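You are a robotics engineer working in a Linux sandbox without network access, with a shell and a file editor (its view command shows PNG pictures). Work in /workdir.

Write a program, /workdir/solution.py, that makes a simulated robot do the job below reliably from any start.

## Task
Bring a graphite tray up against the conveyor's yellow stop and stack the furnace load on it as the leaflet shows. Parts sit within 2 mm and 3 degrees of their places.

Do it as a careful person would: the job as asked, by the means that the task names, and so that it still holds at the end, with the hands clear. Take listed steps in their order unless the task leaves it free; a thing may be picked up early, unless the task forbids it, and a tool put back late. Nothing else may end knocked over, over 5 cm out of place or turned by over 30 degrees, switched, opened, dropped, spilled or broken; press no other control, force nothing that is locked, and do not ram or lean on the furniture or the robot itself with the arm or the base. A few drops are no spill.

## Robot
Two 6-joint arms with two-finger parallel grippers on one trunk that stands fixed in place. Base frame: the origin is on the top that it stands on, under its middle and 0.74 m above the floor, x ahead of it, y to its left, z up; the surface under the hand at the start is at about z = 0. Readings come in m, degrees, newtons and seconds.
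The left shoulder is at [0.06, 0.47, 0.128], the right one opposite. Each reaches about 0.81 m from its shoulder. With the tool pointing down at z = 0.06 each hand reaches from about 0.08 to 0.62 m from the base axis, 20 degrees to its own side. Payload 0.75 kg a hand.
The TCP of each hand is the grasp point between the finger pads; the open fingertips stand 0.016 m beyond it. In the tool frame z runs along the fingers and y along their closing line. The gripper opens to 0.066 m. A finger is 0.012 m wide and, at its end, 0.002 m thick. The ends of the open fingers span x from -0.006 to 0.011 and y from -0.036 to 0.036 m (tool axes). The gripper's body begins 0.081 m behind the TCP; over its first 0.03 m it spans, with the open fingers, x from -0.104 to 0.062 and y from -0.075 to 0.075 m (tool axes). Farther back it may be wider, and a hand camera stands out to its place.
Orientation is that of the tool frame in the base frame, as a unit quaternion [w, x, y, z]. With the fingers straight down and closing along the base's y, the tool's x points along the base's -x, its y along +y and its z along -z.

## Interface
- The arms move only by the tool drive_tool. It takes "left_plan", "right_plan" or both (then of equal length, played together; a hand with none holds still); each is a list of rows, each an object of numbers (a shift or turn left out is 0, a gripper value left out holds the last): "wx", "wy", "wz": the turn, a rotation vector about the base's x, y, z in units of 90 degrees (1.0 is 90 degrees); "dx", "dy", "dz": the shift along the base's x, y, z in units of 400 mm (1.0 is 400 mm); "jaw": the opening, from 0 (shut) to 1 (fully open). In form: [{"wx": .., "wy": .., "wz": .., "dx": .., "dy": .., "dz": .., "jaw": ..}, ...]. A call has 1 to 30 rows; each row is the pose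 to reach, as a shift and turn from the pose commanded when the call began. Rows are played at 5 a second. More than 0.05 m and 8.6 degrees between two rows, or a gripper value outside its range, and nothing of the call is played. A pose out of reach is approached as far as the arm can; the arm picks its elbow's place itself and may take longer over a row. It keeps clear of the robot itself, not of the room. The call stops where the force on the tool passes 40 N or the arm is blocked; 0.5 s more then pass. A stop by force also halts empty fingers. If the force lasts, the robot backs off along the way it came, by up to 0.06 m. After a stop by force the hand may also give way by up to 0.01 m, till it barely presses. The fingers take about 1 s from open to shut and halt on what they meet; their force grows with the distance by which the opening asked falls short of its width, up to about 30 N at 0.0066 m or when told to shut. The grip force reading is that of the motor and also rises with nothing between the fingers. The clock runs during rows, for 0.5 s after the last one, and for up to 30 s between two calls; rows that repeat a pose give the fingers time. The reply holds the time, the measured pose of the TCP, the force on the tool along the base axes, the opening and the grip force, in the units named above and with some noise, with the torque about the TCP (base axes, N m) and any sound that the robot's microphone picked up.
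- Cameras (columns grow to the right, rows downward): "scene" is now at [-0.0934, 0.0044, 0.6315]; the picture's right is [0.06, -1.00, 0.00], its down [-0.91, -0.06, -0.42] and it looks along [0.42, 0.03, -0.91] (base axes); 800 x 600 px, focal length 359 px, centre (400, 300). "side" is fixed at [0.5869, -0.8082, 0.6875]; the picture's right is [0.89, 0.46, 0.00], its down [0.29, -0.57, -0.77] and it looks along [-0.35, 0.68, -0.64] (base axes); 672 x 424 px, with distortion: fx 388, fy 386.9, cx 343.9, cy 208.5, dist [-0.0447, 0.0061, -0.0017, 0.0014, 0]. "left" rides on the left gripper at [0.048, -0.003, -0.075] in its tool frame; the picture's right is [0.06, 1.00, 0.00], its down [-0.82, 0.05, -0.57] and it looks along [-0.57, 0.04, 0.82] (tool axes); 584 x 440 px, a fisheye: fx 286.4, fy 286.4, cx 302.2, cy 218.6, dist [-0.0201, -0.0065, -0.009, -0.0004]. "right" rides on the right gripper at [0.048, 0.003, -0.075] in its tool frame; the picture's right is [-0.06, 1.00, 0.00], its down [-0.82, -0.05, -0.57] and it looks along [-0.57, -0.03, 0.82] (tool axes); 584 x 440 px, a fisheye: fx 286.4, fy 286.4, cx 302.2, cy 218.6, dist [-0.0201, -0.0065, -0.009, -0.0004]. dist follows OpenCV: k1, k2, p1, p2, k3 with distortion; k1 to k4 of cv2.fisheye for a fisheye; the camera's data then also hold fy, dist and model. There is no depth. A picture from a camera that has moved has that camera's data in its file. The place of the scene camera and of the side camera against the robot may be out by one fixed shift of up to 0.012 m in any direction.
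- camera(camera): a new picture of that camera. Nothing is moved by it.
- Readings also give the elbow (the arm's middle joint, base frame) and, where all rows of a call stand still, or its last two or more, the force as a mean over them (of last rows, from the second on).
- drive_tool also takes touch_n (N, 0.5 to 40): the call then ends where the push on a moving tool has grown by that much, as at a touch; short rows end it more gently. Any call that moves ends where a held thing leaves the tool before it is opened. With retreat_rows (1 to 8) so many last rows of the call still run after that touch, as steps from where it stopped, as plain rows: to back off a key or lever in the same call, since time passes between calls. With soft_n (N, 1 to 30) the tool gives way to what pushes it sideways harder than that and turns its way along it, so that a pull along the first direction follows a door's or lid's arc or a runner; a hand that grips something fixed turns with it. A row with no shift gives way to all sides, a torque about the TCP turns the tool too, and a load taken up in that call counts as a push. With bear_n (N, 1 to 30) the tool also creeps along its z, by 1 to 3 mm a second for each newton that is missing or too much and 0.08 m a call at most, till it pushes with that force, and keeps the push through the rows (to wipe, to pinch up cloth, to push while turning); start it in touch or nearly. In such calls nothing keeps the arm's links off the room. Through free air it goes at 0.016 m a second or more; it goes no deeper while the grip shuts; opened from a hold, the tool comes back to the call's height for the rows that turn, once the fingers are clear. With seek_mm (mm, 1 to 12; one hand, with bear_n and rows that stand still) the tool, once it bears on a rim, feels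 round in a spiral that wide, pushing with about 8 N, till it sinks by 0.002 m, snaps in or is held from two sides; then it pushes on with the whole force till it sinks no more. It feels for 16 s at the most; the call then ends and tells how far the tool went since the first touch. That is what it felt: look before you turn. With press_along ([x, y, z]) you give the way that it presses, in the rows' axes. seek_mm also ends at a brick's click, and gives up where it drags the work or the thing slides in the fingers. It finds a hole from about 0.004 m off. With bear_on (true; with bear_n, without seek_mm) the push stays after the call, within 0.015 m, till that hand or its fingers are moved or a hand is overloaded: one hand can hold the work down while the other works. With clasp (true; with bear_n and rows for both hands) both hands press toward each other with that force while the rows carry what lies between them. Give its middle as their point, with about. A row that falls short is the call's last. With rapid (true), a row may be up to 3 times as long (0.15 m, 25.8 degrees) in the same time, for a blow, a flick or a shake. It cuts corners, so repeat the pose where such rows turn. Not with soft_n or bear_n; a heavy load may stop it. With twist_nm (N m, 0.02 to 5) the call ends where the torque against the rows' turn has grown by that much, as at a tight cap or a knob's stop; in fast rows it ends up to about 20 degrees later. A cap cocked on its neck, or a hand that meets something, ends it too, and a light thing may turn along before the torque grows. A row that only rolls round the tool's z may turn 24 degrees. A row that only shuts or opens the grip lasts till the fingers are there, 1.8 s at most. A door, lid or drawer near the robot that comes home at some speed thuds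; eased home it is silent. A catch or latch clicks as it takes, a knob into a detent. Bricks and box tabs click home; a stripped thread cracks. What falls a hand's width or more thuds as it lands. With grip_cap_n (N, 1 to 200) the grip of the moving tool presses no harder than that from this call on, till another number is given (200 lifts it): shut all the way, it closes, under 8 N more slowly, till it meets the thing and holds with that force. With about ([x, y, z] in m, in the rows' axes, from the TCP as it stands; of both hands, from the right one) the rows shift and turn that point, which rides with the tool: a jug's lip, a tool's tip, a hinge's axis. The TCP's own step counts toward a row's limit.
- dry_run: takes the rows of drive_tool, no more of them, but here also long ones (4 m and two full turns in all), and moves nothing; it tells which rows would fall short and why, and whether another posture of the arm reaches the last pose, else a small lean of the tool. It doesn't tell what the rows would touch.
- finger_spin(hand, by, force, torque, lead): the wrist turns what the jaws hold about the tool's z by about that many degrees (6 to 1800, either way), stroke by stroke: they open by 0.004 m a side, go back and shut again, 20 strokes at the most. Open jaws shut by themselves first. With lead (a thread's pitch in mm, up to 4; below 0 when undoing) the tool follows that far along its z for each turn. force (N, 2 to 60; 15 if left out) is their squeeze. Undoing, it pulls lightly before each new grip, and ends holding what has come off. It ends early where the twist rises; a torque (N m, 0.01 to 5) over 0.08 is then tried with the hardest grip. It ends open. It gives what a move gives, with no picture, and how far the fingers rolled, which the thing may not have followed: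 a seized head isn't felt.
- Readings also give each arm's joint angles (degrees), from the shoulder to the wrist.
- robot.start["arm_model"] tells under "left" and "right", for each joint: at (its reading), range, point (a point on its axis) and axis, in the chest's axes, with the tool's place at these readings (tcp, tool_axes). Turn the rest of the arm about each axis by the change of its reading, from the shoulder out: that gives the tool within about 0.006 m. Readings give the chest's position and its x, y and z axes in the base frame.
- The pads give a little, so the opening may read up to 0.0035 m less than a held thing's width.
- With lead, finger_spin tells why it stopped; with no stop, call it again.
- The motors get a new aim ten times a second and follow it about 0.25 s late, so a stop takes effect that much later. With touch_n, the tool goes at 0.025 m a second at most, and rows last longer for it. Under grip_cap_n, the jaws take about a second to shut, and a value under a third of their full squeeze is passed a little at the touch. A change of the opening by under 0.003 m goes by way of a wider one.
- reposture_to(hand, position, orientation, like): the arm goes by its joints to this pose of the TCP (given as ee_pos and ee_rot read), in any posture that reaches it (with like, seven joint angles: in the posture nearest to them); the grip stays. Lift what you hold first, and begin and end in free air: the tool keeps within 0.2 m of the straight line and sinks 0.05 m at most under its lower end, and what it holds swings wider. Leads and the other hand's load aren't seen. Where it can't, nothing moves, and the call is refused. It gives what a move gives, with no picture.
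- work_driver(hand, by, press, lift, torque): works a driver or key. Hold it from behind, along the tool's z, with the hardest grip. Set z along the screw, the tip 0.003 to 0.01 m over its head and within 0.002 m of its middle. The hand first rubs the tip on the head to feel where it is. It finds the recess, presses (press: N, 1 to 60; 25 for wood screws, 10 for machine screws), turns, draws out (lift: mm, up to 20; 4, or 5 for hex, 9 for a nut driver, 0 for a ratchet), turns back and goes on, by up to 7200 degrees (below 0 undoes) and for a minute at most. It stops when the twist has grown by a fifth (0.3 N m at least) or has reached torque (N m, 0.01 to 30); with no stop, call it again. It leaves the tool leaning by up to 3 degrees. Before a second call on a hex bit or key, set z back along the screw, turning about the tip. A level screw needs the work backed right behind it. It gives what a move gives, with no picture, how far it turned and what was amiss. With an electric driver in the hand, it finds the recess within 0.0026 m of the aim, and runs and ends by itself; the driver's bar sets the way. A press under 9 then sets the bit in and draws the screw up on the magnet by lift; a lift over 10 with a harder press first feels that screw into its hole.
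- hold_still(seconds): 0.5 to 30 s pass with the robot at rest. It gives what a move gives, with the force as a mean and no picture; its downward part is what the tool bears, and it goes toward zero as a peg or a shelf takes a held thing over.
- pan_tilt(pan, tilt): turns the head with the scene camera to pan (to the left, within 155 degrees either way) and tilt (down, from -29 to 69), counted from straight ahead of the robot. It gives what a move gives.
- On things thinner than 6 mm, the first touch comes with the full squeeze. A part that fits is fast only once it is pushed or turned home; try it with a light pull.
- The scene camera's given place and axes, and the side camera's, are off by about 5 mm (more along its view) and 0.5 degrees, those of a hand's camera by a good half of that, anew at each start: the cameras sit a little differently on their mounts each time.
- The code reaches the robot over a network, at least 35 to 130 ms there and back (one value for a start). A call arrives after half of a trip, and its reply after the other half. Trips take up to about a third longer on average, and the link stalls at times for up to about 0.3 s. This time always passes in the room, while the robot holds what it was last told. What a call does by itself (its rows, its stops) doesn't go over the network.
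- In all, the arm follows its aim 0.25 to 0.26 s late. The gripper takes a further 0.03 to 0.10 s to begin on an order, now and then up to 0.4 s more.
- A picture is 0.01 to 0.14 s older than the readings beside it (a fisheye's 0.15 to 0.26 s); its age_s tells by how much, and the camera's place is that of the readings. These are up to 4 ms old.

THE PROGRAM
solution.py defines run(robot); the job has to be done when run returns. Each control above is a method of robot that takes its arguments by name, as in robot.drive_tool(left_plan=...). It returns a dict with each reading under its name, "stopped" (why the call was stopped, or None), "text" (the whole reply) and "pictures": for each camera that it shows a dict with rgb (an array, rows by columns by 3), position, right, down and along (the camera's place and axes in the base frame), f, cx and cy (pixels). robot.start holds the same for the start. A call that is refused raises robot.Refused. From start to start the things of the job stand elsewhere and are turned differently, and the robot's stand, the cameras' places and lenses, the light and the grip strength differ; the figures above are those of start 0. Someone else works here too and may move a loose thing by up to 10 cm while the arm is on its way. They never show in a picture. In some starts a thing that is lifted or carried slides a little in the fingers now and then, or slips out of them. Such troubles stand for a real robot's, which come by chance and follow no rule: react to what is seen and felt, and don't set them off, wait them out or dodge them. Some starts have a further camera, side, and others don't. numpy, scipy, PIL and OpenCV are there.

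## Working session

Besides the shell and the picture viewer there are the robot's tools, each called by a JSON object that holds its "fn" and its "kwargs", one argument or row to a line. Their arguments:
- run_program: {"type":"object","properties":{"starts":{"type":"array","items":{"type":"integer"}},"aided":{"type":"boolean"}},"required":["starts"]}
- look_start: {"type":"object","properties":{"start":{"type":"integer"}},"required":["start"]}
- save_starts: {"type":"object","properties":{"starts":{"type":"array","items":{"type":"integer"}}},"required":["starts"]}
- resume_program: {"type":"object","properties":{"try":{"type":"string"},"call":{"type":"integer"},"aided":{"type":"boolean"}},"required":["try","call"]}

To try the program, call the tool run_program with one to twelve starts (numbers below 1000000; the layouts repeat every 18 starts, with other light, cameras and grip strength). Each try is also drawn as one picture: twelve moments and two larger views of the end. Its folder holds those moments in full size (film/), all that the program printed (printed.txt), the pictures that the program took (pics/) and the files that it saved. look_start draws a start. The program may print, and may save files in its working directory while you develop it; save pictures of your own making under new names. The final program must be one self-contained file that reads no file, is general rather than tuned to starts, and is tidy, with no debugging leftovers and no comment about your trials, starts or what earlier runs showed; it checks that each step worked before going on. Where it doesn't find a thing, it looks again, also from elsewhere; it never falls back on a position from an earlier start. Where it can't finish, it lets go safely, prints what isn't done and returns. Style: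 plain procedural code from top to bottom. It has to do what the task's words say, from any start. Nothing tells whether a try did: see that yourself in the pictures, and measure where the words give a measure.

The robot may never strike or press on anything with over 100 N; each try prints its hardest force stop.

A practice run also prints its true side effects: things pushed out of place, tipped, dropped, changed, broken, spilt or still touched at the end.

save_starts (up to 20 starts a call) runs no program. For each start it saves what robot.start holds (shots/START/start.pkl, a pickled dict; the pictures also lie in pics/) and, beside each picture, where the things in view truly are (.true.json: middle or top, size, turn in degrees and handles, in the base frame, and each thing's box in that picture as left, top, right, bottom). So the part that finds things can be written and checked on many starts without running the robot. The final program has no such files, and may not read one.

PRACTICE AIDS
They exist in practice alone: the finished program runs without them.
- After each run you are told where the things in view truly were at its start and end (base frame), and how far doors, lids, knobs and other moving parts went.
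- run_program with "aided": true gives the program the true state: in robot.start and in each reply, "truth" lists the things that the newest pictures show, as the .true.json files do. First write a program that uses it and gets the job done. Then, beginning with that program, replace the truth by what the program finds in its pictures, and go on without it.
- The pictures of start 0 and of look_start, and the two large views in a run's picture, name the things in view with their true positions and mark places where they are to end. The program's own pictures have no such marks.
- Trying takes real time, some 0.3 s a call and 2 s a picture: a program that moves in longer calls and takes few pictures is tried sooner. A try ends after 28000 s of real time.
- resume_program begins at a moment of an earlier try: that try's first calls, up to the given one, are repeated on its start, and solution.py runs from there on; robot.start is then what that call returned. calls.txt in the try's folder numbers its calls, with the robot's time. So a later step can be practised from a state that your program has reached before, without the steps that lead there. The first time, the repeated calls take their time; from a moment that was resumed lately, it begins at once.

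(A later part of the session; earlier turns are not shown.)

```bash
cd /workdir; ls; wc -l src/*.py; cat src/a_base.py
```

```text
__pycache__
build.sh
dbg.py
devlib.py
ed.py
exp1.py
exp2.py
exp3.py
frozen
geo.py
hooks.py
kin.py
main.py
mk.sh
mont.py
pics
replay.py
runs
shots
solution.py
src
start0
tmp
vis.py
  337 src/a_base.py
  266 src/b_arm.py
  548 src/c_see.py
  381 src/d_job.py
 1532 total
"""Brings a graphite tray up against the conveyor's stop and stacks the furnace load on it.

The load, as the leaflet shows it: six rings in the tray's pockets, four posts in its corner
seats, the second tray on the posts, and six bushes in that tray's pockets.

Both arms are calibrated against the conveyor from their own pictures. Things are located by
fitting models of their edges to those pictures, and every grip and path is checked against a
model of the room. Lengths are in metres and angles in radians; a pose is a 4 x 4 matrix.
"""
from itertools import product
from types import SimpleNamespace as Record

import cv2
import numpy as np
from numpy.linalg import inv, norm
from scipy.spatial import ConvexHull
from scipy.spatial.transform import Rotation

MM = 0.001
DEG = np.pi / 180

# The conveyor. Origin: on the table under the middle of the stop's inner face; y along the belt.
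BELT_TOP, BELT_END = 46 * MM, 637 * MM
RAIL_IN, RAIL_OUT, RAIL_TOP, RAIL_START = 88.7 * MM, 105.8 * MM, 55.3 * MM, -29.4 * MM
STOP_HALF, STOP_BACK, STOP_TOP = 88.1 * MM, -23.7 * MM, 67.4 * MM

# A tray. Origin: the middle of its top face; y along its length.
TRAY_X, TRAY_Y, TRAY_THICK = 85 * MM, 122.5 * MM, 7 * MM
HANDLE_X, HANDLE_Y, HANDLE_TOP = 6.6 * MM, 34.5 * MM, 19.2 * MM
POCKETS = [(x * MM, y * MM) for y in (58, 0, -58) for x in (48, -48)]
SEATS = [(x * MM, y * MM) for y in (104, -104) for x in (66, -66)]
POCKET_RADIUS, SEAT_RADIUS, HOLE_RADIUS, RECESS = 15.75 * MM, 10.6 * MM, 5.7 * MM, 3 * MM

# The parts. Origin: the middle of the bottom face. `steps` are (radius, bottom, top); `rims` and
# `bore` are the (radius, height) at which the rounded edges show; `tips` is the height of the
# fingertips in a grip, and `width` the size that they grip.
SHAPES = {
    "ring": Record(count=6, steps=MM * np.array([(15, 0, 14)]), tips=6 * MM, width=30 * MM,
                   rims=MM * np.array([(14.83, 1.2), (14.75, 12.85)]), bore=MM * np.array([(9.1, 0.5), (9, 13.5)])),
    "post": Record(count=4, steps=MM * np.array([(10, 0, 33), (5, 33, 40)]), tips=19 * MM, width=20 * MM,
                   rims=MM * np.array([(9.9, 0.3), (9.96, 32.7), (4.9, 33.2), (4.85, 37.7), (2.3, 39.8)]), bore=[]),
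    "bush": Record(count=6, steps=MM * np.array([(15, 0, 5), (10, 5, 22)]), tips=10.5 * MM, width=20 * MM,
                   rims=MM * np.array([(14.85, 1.2), (14.8, 4.2), (10.1, 5.3), (9.63, 21)]), bore=MM * np.array([(6, 0.5), (6, 21.5)])),
}
TALLEST_PART, PIN, STOREY, STACK_TOP = 41 * MM, 7 * MM, 37 * MM, 115 * MM

# The leaflet, a card that leans back. Origin: the middle of its bottom edge; y along that edge.
CARD_HALF, CARD_TOP, CARD_LEAN = 210 * MM, 262 * MM, 0.55

# The hand and the arm. Joints: swing, shoulder, elbow, forearm roll, wrist pitch, tool roll.
FULL_OPENING, TIP_X, TIP_Z = 66 * MM, 2 * MM, 16 * MM
JOINT_AXES = (2, 1, 1, 0, 1, 0)
JOINT_LOW = DEG * np.array([-150, -178, 18, -120, 15, -168])
JOINT_HIGH = DEG * np.array([150, -11, 163, 120, 121, 168])
JOINT_SLACK = DEG * np.array([0.2, 0.55, 0.35, 0.15, 0.2, 0.15])
JOINT_PLAY = DEG * np.array([0.1, 0.1, 0.1, 0.3, 0.3, 0.3])
JOINT_LEAD = DEG * np.array([1.0, 1.4, 1.8, 1.5, 1.8, 1.5])
TILTS = DEG * np.arange(-20, 31, 5)
HOVER = 50 * MM

# The bench stands in a corner: no part of an arm goes farther ahead or to the left than this.
LIMIT_AHEAD, LIMIT_LEFT = 0.72, 0.585

GREY, YELLOW, GREEN, BLUE, UNSEEN = range(5)
RANDOM = np.random.default_rng(0)


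class Setback(Exception):
    """A step that did not work out."""


# ---------------------------------------------------------------- poses and solids

def frame(position=(0, 0, 0), turn=(0, 0, 0)):
    """The pose (or poses) with this position and rotation vector."""
    position, turn = np.broadcast_arrays(np.asarray(position, float), np.asarray(turn, float))
    pose = np.zeros(position.shape[:-1] + (4, 4))
    pose[..., :3, :3] = Rotation.from_rotvec(turn.reshape(-1, 3).copy()).as_matrix().reshape(turn.shape + (3,))
    pose[..., :3, 3] = position
    pose[..., 3, 3] = 1
    return pose


def twist(six):
    return frame(six[..., :3], six[..., 3:])


def planar(three):
    return twist(three @ np.eye(6)[[0, 1, 5]])


def spin(axis, angle):
    return frame(turn=np.multiply.outer(angle, np.eye(3)[axis]))


def turn_of(pose):
    return Rotation.from_matrix(pose[..., :3, :3]).as_rotvec()


def lean_of(pose):
    return np.arccos(np.clip(pose[2, 2], -1, 1))


def carry(pose, points):
    """The points, given in the pose's own frame, in its parent frame."""
    points = np.asarray(points, float)
    if points.ndim == 1:
        return pose[..., :3, :3] @ points + pose[..., :3, 3]
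    return points @ np.swapaxes(pose[..., :3, :3], -1, -2) + pose[..., None, :3, 3]


def raised(pose, height):
    return frame((0, 0, height)) @ pose


def box(x0, x1, y0, y1, z0, z1):
    """A solid is a list of planes, each with its outward normal."""
    return np.array([[-1, 0, 0, x0], [1, 0, 0, -x1], [0, -1, 0, y0], [0, 1, 0, -y1], [0, 0, -1, z0], [0, 0, 1, -z1]], float)


def drum(radius, z0, z1, sides=12):
    a = np.arange(sides) * 2 * np.pi / sides
    return np.vstack([np.c_[np.cos(a), np.sin(a), 0 * a, 0 * a - radius], [0, 0, -1, z0], [0, 0, 1, -z1]])


def hull(points):
    return np.unique(np.round(ConvexHull(points).equations, 7), axis=0)


def placed(pose, solids):
    back = inv(pose)
    return [solid @ back for solid in solids]


def distance(points, solids):
    """A lower bound on each point's distance from the nearest solid; negative inside."""
    flat = np.asarray(points, np.float32).reshape(-1, 3).T
    least = np.full(flat.shape[1], 1, np.float32)
    for solid in solids:
        solid = solid.astype(np.float32)
        least = np.minimum(least, (solid[:, :3] @ flat + solid[:, 3:]).max(0))
    return least.reshape(np.shape(points)[:-1])


def cast(eye, rays, solids, grow=0.0):
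    """For each ray from the eye: how many of its lengths to the first solid, and which that is."""
    depth, which = np.full(len(rays), np.inf), np.full(len(rays), -1)
    for index, solid in enumerate(solids):
        height = (solid[:, :3] @ eye + solid[:, 3] - grow)[:, None]
        rate = solid[:, :3] @ rays.T + 1e-15
        meets = -height / rate
        enter = np.where(rate < 0, meets, 0).max(0)
        first = (enter < np.where(rate > 0, meets, np.inf).min(0)) & (enter < depth)
        depth[first], which[first] = enter[first], index
    return depth, which


def hidden(eye, points, solids, grow=0.0):
    return cast(eye, points - eye, solids, grow)[0] < 1


def grid(*axes):
    return np.stack(np.meshgrid(*axes, indexing="ij"), -1).reshape(-1, len(axes)).astype(float)


def hoop(radius, z, count):
    a = np.arange(count) * 2 * np.pi / count
    return np.c_[radius * np.cos(a), radius * np.sin(a), 0 * a + z]


# ---------------------------------------------------------------- models of the things

def line(a, b, count):
    """An edge is a list of short pieces: start, end, whether it is a dark line, and its weight."""
    points = np.linspace(a, b, count + 1)
    return np.c_[points[:-1], points[1:], np.zeros(count), np.ones(count)]


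def circle(centre, radius, count=40, dark=False):
    points = hoop(radius / np.cos(np.pi / count), 0, count) + centre
    return np.c_[points, np.roll(points, -1, 0), np.full(count, dark), np.ones(count)]


def rectangle(x0, x1, y0, y1, z, counts):
    corners = [(x0, y0, z), (x1, y0, z), (x1, y1, z), (x0, y1, z)]
    return np.vstack([line(corners[i], corners[(i + 1) % 4], counts[i % 2]) for i in range(4)])


def middles(edges):
    return (edges[:, :3] + edges[:, 3:6]) / 2


def weighted(edges, weight):
    return np.c_[edges[:, :7], edges[:, 7] * weight]


def facing(edges, eye):
    """For an anticlockwise outline: the sine of the angle at which its outer wall is seen."""
    outward, view = np.cross(edges[:, 3:6] - edges[:, :3], (0, 0, 1)), eye - middles(edges)
    return (outward * view).sum(1) / norm(outward, axis=1) / norm(view, axis=1)


def wall_angle(edges, eye, height):
    """The angle that the outer wall of this height takes up at the eye."""
    return facing(edges, eye) * height / norm(eye - middles(edges), axis=1)


def conveyor_edges(eye):
    foot = line((TRAY_X, 0, BELT_TOP), (-TRAY_X, 0, BELT_TOP), 50)
    return np.vstack([rectangle(-RAIL_OUT, -RAIL_IN, RAIL_START, BELT_END, RAIL_TOP, (4, 150)),
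                      rectangle(RAIL_IN, RAIL_OUT, RAIL_START, BELT_END, RAIL_TOP, (4, 150)),
                      rectangle(-STOP_HALF, STOP_HALF, STOP_BACK, 0, STOP_TOP, (50, 6)),
                      weighted(foot, facing(foot, eye) > 0.05)])


def conveyor_solids():
    """The stop, the two rails, the belt and the motor."""
    return [box(-STOP_HALF, STOP_HALF, STOP_BACK, 0, 0, STOP_TOP),
            box(-RAIL_OUT, -RAIL_IN, RAIL_START, BELT_END, 0, RAIL_TOP),
            box(RAIL_IN, RAIL_OUT, RAIL_START, BELT_END, 0, RAIL_TOP),
            box(-RAIL_IN, RAIL_IN, 0, BELT_END, 0, BELT_TOP),
            box(RAIL_OUT, 0.16, 0.45, BELT_END, 0, 0.06)]


def tray_edges(eye, aloft=False):
    """A wall too thin to be resolved shows as one dark line, a thicker one as two edges. The long
    sides count only when the tray is aloft, for on the belt they run too near the rails."""
    thin, edges = 0.6 * DEG, []
    for (x, y), radius in [(xy, POCKET_RADIUS) for xy in POCKETS] + [(xy, SEAT_RADIUS) for xy in SEATS]:
        middle = circle((x, y, -RECESS / 2), radius, dark=True)
        wall = -wall_angle(middle, eye, RECESS) / thin
        edges += [weighted(middle, (wall > 0.1) & (wall < 1)),
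                  weighted(circle((x, y, 0), radius), (wall >= 1) + 0.3 * (wall < -0.1)),
                  weighted(circle((x, y, -RECESS), radius), wall >= 1)]
    for x, y in SEATS:
        if norm(eye[:2] - (x, y)) < eye[2]:
            top = circle((x, y, -RECESS), HOLE_RADIUS, 24)
            edges += [weighted(top, facing(top, eye) > 0.15),
                      weighted(circle((x, y, -TRAY_THICK), HOLE_RADIUS, 24), facing(top, eye) < -0.2)]
    top, foot = (rectangle(-TRAY_X, TRAY_X, -TRAY_Y, TRAY_Y, z, (54, 70)) for z in (0, -TRAY_THICK))
    wall, counts = wall_angle(top, eye, TRAY_THICK) / thin, aloft | (np.abs(middles(top)[:, 0]) < 0.08)
    edges += [weighted(top, counts & ((wall < 0) | (wall > 1))), weighted(foot, counts & (wall > 1))]
    top, foot = (rectangle(-HANDLE_X, HANDLE_X, -HANDLE_Y, HANDLE_Y, z, (4, 20)) for z in (HANDLE_TOP, 0))
    seen = facing(top, eye)
    return np.vstack(edges + [weighted(top, (seen > 0.1) + 0.3 * (seen < 0)), weighted(foot, seen > 0.1)])


def tray_solids():
    return [box(-TRAY_X, TRAY_X, -TRAY_Y, TRAY_Y, -TRAY_THICK, -RECESS),
            box(-HANDLE_X, HANDLE_X, -HANDLE_Y, HANDLE_Y, 0, HANDLE_TOP)]


def part_edges(kind, eye):
    """The rims and the outline of a part's walls, as far as the part itself does not hide them."""
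    shape = SHAPES[kind]
    edges = [circle((0, 0, z), radius, int(radius / 0.35 / MM)) for radius, z in [*shape.rims, *shape.bore]]
    if kind == "post":
        edges[3] = weighted(edges[3], facing(edges[3], eye) < -0.15)
    for low, high in zip(shape.rims, shape.rims[1:]):
        if high[1] - low[1] > 4 * MM and norm(eye[:2]) > low[0]:
            for side in (-1, 1):
                a = np.arctan2(eye[1], eye[0]) + side * np.arccos(low[0] / norm(eye[:2]))
                edges.append(line(*[(r * np.cos(a), r * np.sin(a), z) for r, z in (low, high)], int((high[1] - low[1]) / 2 / MM)))
    edges = np.vstack(edges)
    toward = eye - middles(edges)
    way = middles(edges)[:, None] + (toward / norm(toward, axis=1, keepdims=True))[:, None] * np.arange(1, 45)[:, None] * MM
    radius = np.hypot(way[..., 0], way[..., 1])
    within = radius < np.interp(way[..., 2], *shape.rims.T[::-1], 0, 0) - 0.25 * MM
    hollow = radius < shape.bore[0, 0] + 0.25 * MM if len(shape.bore) else False
    return edges[(edges[:, 7] > 0) & ~(within > hollow).any(1)]


def part_solids(kind):
    return [drum(*step) for step in SHAPES[kind].steps]


def card_solid():
    card = hull([(x, y, z) for x, z in ((0, 0), (CARD_LEAN * CARD_TOP, CARD_TOP), (0.2, 0)) for y in (-CARD_HALF, CARD_HALF)])
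    return card - (0, 0, 0, 5 * MM)


def finger_corners(opening, side, back):
    """The four corners of a finger's section, this far back from its tip."""
    front, rear = 5.8 * MM + 0.19 * back, -2.4 * MM - 0.36 * back
    inner, outer = opening / 2 + 0.1 * back, opening / 2 + 2 * MM + 0.43 * back
    return np.array([(x, side * y, TIP_Z - back) for x in (front, rear) for y in (inner, outer)])


def knuckle_corners(opening, side):
    outline = ((-28, -55), (-24, -40), (18, -38), (25, -41), (28, -49), (25, -57), (17, -80), (-20, -85))
    return np.array([(x * MM, side * (opening / 2 + y * MM), z * MM) for x, z in outline for y in (6, 28)])


def finger_edges(opening):
    edges = []
    for side in (-1, 1):
        tip, root = finger_corners(opening, side, 0), finger_corners(opening, side, 25 * MM)
        edges += [line(tip[0], tip[2], 8), line(tip[1], root[1], 16), line(tip[2], root[2], 16)]
    return np.vstack(edges)


def finger_solids(opening):
    fingers = [np.vstack([finger_corners(opening, side, back) for back in (0, 56 * MM)]) for side in (-1, 1)]
    knuckles = [knuckle_corners(opening, side) for side in (-1, 1)]
    return [hull(points) for points in fingers + knuckles] + [box(-0.104, 0.02, -0.075, 0.075, -0.12, -0.075)]


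def hand_points(opening):
    """Points all over the fingers, the camera, the gripper's body and the wrist."""
    fingers = [finger_corners(opening, side, back) for side in (-1, 1) for back in np.arange(0, 56, 5) * MM]
    knuckles = [knuckle_corners(opening, side) for side in (-1, 1)]
    camera = grid((0.033, 0.064), (-0.016, 0.016), (-0.09, -0.062))
    under = grid(np.linspace(-0.104, 0.062, 11), np.linspace(-0.075, 0.075, 10), [-0.081])
    upper = grid((-0.11, -0.02, 0.062), (-0.075, 0, 0.075), [-0.14])
    return np.vstack(fingers + knuckles + [camera, under, upper, hoop(0.05, -0.19, 8), hoop(0.05, -0.24, 8)])


def thing_points(kind):
    if kind == "tray":
        return middles(rectangle(-TRAY_X, TRAY_X, -TRAY_Y, TRAY_Y, -TRAY_THICK, (12, 16)))
    return np.vstack([hoop(radius, z, 12) for radius, bottom, top in SHAPES[kind].steps for z in (bottom, top)])


def thing_solids(thing):
    return placed(thing.pose, tray_solids() if thing.kind == "tray" else part_solids(thing.kind))


def room_solids(w):
    """What stands fixed: the conveyor, the leaflet, the walls, and the robot's own mast and feet."""
    return placed(w.conveyor, conveyor_solids()) + placed(w.card, [card_solid()]) + w.fixtures


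def obstacles(w, but=None):
    things = [thing for thing in w.trays + w.parts if thing is not but and not thing.held]
    return room_solids(w) + [solid for thing in things for solid in thing_solids(thing)] + w.reserved
```

```bash
cd /workdir; cat src/b_arm.py
```

```text
# ---------------------------------------------------------------- the arms

def read_pose(reading, name):
    w, x, y, z = reading[name + "_ee_rot"]
    return frame(reading[name + "_ee_pos"], Rotation.from_quat([x, y, z, w]).as_rotvec())


def camera_pose(data):
    axes = Rotation.from_matrix(np.array([data["right"], data["down"], data["along"]], float).T)
    return frame(data["position"], axes.as_rotvec())


def new_arm(start, name, index):
    """`offsets`, `base` and `mount` are what calibration finds; `aim` is the pose last commanded."""
    model = start["arm_model"][name]
    shoulder, elbow, wrist, tcp = np.array([model["point"][i] for i in (1, 3, 5)] + [model["tcp"]])
    arm = Record(name=name, index=index, shoulder=shoulder + start["chest position"],
                 links=(0, norm(elbow - shoulder), norm(wrist - elbow), 0, norm(tcp - wrist), 0),
                 offsets=np.zeros(6), base=np.eye(4), slack=np.zeros(6), bias=np.zeros(6),
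                 aim=read_pose(start, name), adrift=True, parked=False, holds=None, grip=None, grasp=None)
    arm.mount = inv(arm.aim) @ camera_pose(start["pictures"][name])
    take_reading(arm, start)
    return arm


def chain(arm, joints):
    """The frames of the six joints and of the tool, on the arm as it is drawn."""
    pose, frames = frame(arm.shoulder), []
    for i, axis in enumerate(JOINT_AXES):
        frames.append(pose @ spin(axis, joints[..., i]))
        pose = frames[-1] @ frame((arm.links[i], 0, 0))
    return frames + [pose @ spin(1, 90 * DEG)]


def unchain(arm, pose):
    """The joint angles for a pose of the drawn arm; the elbow comes out straight if it is too far."""
    _, upper, fore, _, hand, _ = arm.links
    x, y, z = np.moveaxis(carry(pose, (0, 0, -hand)) - arm.shoulder, -1, 0)
    bend = np.arccos(np.clip((x * x + y * y + z * z - upper ** 2 - fore ** 2) / (2 * upper * fore), -1, 1))
    swing = np.arctan2(y, x)
    pitch = -np.arctan2(z, np.hypot(x, y)) - np.arctan2(fore * np.sin(bend), upper + fore * np.cos(bend))
    rest = spin(1, -pitch - bend) @ spin(2, -swing) @ pose @ spin(1, -90 * DEG)
    return np.stack([swing, pitch, bend, np.arctan2(rest[..., 1, 0], -rest[..., 2, 0]),
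                     np.arccos(np.clip(rest[..., 0, 0], -1, 1)), np.arctan2(rest[..., 0, 1], rest[..., 0, 2])], -1)


def tool_at(arm, joints=None):
    """Where the tool truly is at these joint readings (by default the present ones)."""
    return arm.base @ chain(arm, (arm.joints if joints is None else joints) + arm.offsets)[-1]


def joints_for(arm, pose):
    return unchain(arm, inv(arm.base) @ pose) - arm.offsets


def elbow_clear(arm, joints):
    """Whether the back of the elbow, which sticks out behind a folded arm, stays off the wall."""
    corners = carry(chain(arm, joints)[1], grid([0.294], (-0.045, 0.045), [0.089]))
    return corners[..., 1].max(-1) < LIMIT_LEFT


def strain(arm, joints):
    """A cost for an awkward posture; infinite for one that the arm cannot take."""
    cost = np.maximum(0, 45 * DEG - joints[..., 2]) / (8 * DEG) + np.abs(joints[..., 5]) / (70 * DEG)
    return np.where(((joints > JOINT_LOW) & (joints < JOINT_HIGH)).all(-1) & elbow_clear(arm, joints), cost, np.inf)


def pointing(heading, tilt, roll=0.0):
    """The tool pointing down with its camera behind it, tilted toward the heading and rolled."""
    return spin(2, heading) @ spin(1, np.pi - tilt) @ spin(0, roll)


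def heading_to(arm, point):
    return np.arctan2(point[1] - arm.shoulder[1], point[0] - arm.shoulder[0])


def take_reading(arm, reading):
    arm.reading = reading
    arm.joints = unchain(arm, read_pose(reading, arm.name))
    arm.opening = reading[arm.name + "_grip_width"]
    if arm.holds:
        arm.holds.pose = tool_at(arm) @ arm.grip


def drive(w, arm, path, opening=None):
    """Plays rows of joint angles. Each joint is led by its friction's slack in the way that it turns."""
    commands, last = [], arm.joints if len(path) == 1 else path[0]
    for joints in path:
        arm.slack = np.where(np.abs(joints - last) > 1e-5, np.sign(joints - last) * JOINT_SLACK, arm.slack)
        commands.append(joints + arm.slack + arm.bias)
        last = joints
    command(w, arm, chain(arm, np.array(commands))[-1], opening)


def command(w, arm, poses, opening=None):
    """Sends poses of the drawn arm, in calls that keep to the limits."""
    steps, last = [], arm.aim
    for pose in poses:
        shift, turn = pose[:3, 3] - last[:3, 3], turn_of(pose @ inv(last))
        count = int(max(norm(shift) / 0.048, norm(turn) / (8.3 * DEG))) + 1
        steps += [frame(last[:3, 3] + share * shift, share * turn) @ frame(turn=turn_of(last))
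                  for share in np.arange(1, count + 1) / count]
        last = pose
    while steps:
        rows, start = [], arm.aim
        while steps and len(rows) < 30 and norm(turn_of(arm.aim @ inv(start))) < 160 * DEG:
            arm.aim = steps.pop(0)
            values = np.r_[(arm.aim[:3, 3] - start[:3, 3]) / 0.4, turn_of(arm.aim @ inv(start)) / (90 * DEG)]
            rows.append(dict(zip(("dx", "dy", "dz", "wx", "wy", "wz"), values.tolist())))
            if opening is not None:
                rows[-1]["jaw"] = float(min(1, opening / FULL_OPENING))
        take_reading(arm, w.robot.drive_tool(**{arm.name + "_plan": rows}))
        arm.parked = False
        if arm.reading["stopped"]:
            arm.aim, arm.adrift = read_pose(arm.reading, arm.name), True
            raise Setback(f"the {arm.name} arm was stopped ({arm.reading['stopped']})")


def set_jaws(w, arm, opening):
    command(w, arm, [arm.aim], opening)


def relax(w, arm):
    """Takes the push off whatever the hand bears on, without moving it."""
    arm.slack = np.zeros(6)
    command(w, arm, chain(arm, (arm.joints + arm.bias)[None])[-1])


def take_up_aim(w, arm):
    """Commands an absolute pose in free air, so that later shifts start from a known one."""
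    arm.aim = read_pose(arm.reading, arm.name)
    x, y, z, real = Rotation.from_matrix(arm.aim[:3, :3]).as_quat().tolist()
    try:
        take_reading(arm, w.robot.reposture_to(hand=arm.name, position=arm.aim[:3, 3].tolist(), orientation=[real, x, y, z],
                                               like=[float(a) for a in arm.reading[arm.name + "_joint angles"]]))
    except w.robot.Refused:
        pass
    arm.adrift = False


def eased(count):
    share = np.arange(count + 1) / count
    return (share - np.sin(2 * np.pi * share) / (4 * np.pi))[:, None]


def sweep(arm, start, goal):
    """Rows that turn all joints evenly from start to goal."""
    poses = tool_at(arm, np.linspace(start, goal, 6))
    length = norm(np.diff(poses[:, :3, 3], axis=0), axis=1).sum()
    turn = norm(turn_of(poses[1:] @ inv(poses[:-1])), axis=1).sum()
    return start + eased(int(max(length / 0.026, turn / (5.3 * DEG))) + 2) * (goal - start)


def straight(arm, start, goal, stride=8 * MM):
    """Rows that take the tool along a straight line between two poses."""
    move = inv(start) @ goal
    share = eased(int(max(norm(move[:3, 3]) / stride, norm(turn_of(move)) / (4 * DEG))) + 2)
    return joints_for(arm, start @ frame(share * move[:3, 3], share * turn_of(move)))


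def moving_points(arm, opening):
    held = [carry(arm.grip, thing_points(arm.holds.kind))] if arm.holds else []
    return np.vstack([hand_points(opening)] + held)


def clearance(poses, points, solids):
    return distance(carry(poses, points), solids).min(-1)


def loose_parts_layer():
    """Keeps the hands above the height at which parts may stand unseen."""
    return box(-1, 1, -1, 1, -1, TALLEST_PART)


def lifted_to(arm, joints, height, radius):
    """The joint angles with the tool at least this high and, if given, this far from the shoulder."""
    pose = tool_at(arm, joints)
    out = np.r_[pose[:2, 3] - arm.shoulder[:2], 0]
    shift = (0, 0, max(0, height - pose[2, 3])) + out * ((radius or norm(out)) / norm(out) - 1)
    return np.clip(joints_for(arm, frame(shift) @ pose), JOINT_LOW, JOINT_HIGH)


def travel(w, arm, goal, opening=None):
    """Goes to these joint angles by the lowest way that keeps clear of everything."""
    if arm.adrift and tool_at(arm)[2, 3] > 0.1 and not arm.holds:
        take_up_aim(w, arm)
    points, solids = moving_points(arm, max(arm.opening, opening or 0)), obstacles(w) + [loose_parts_layer()]
    ends = tool_at(arm, np.array([arm.joints, goal]))
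    room_at_ends = clearance(ends, points, solids)
    best, way = -np.inf, None
    for radius, height in product((None, 0.42, 0.32), (0, 0.085, 0.11, 0.135, 0.16, 0.2, 0.25)):
        stations = [arm.joints, lifted_to(arm, arm.joints, height, radius), lifted_to(arm, goal, height, radius), goal]
        path = np.vstack([sweep(arm, a, b)[1:] for a, b in zip(stations, stations[1:]) if np.abs(a - b).max() > 1e-4] + [goal])
        poses = tool_at(arm, np.vstack([path, (path[1:] + path[:-1]) / 2]))
        from_ends = norm(poses[:, None, :3, 3] - ends[:, :3, 3], axis=2)
        wanted = np.minimum(15 * MM, (room_at_ends - 2 * MM + 0.15 * from_ends).min(1))
        spare = (clearance(poses, points, solids) - wanted).min() - (not elbow_clear(arm, path).all())
        if spare > best:
            best, way = spare, path
        if spare >= 0:
            break
    if best < -10 * MM:
        raise Setback(f"the {arm.name} arm has no clear way")
    drive(w, arm, np.vstack([arm.joints, way]), opening)


def park(w, arm):
    """Draws the arm back over its own side of the table."""
    spot = (arm.shoulder[0] + 0.28, arm.shoulder[1], 0.22)
    travel(w, arm, joints_for(arm, frame(spot) @ pointing(0.0, 0.0)), None if arm.holds else FULL_OPENING)
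    arm.parked = True


def go(w, arm, goal, opening=None):
    """Travels once the other arm is out of the way."""
    other = w.arms[1 - arm.index]
    if not other.parked:
        park(w, other)
    travel(w, arm, goal, opening)


def lead_in(arm, goal, onward):
    """Joint offsets from which to come in, so that every joint is still turning as it arrives and
    stops where its friction always leaves it, while the tool hardly swerves. If the tool is to move
    on from there, each joint comes in the way that it will go on turning."""
    pose = tool_at(arm, goal)
    rates = (tool_at(arm, goal + 1e-4 * np.eye(6))[:, :3, 3] - pose[:3, 3]) / 1e-4
    natural = goal - joints_for(arm, frame(5 * MM * np.asarray(onward)) @ pose)
    leads = np.array(list(product((-1, 1), [0], *[(-1, 1)] * 4))) * JOINT_LEAD
    leads[:, 1] = np.clip((14 * MM - leads @ rates[:, 2]) / rates[1, 2], -3.5 * DEG, -JOINT_LEAD[1])
    shift = leads @ rates
    swerve = norm(shift[:, :2], axis=1) / np.maximum(shift[:, 2], 1e-4)
    against = (np.sign(leads) != np.sign(natural)) @ np.abs(natural) / (0.5 * DEG)
    return leads[np.argmin(swerve + against)], rates[1]


def settle(w, arm, goal, tolerance, tries, onward=(0, 0, 0)):
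    """Brings the arm to these joint angles from just above, and learns its bias from each miss."""
    lead, fall = lead_in(arm, goal, onward)
    shares = np.array([1, 1, 0.7, 0.45, 0.27, 0.14, 0.06, 0.02, 0, 0])[:, None]
    for done in range(tries):
        drive(w, arm, np.vstack([arm.joints, goal + shares * lead]))
        miss = tool_at(arm)[:3, 3] - tool_at(arm, goal)[:3, 3]
        aside = norm(miss - fall * miss[2] / fall[2])
        arm.bias += (goal - arm.joints) * (0.8 if aside > 2 * MM or abs(miss[2]) > 5 * MM else 1 / (done + 1.6))
        if aside < tolerance * (1 + done / 5) and abs(miss[2]) < 3.5 * MM:
            return


def shift_tool(w, arm, shift, stride=4 * MM):
    here = tool_at(arm)
    drive(w, arm, straight(arm, here, frame(shift) @ here, stride))


def dipped(arm, joints, depth):
    """The joint angles with the tool lowered by the shoulder alone."""
    return joints + np.eye(6)[1] * depth / norm(tool_at(arm, joints)[:2, 3] - arm.shoulder[:2])


def dip(w, arm, depth):
    """Lowers the hand by the shoulder alone, so that the other joints stay where they are."""
    start = unchain(arm, arm.aim)
    path = start + eased(int(abs(depth) / (3 * MM)) + 2)[1:] * (dipped(arm, start, depth) - start)
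    command(w, arm, chain(arm, np.vstack([path, path[-1]]))[-1])
```

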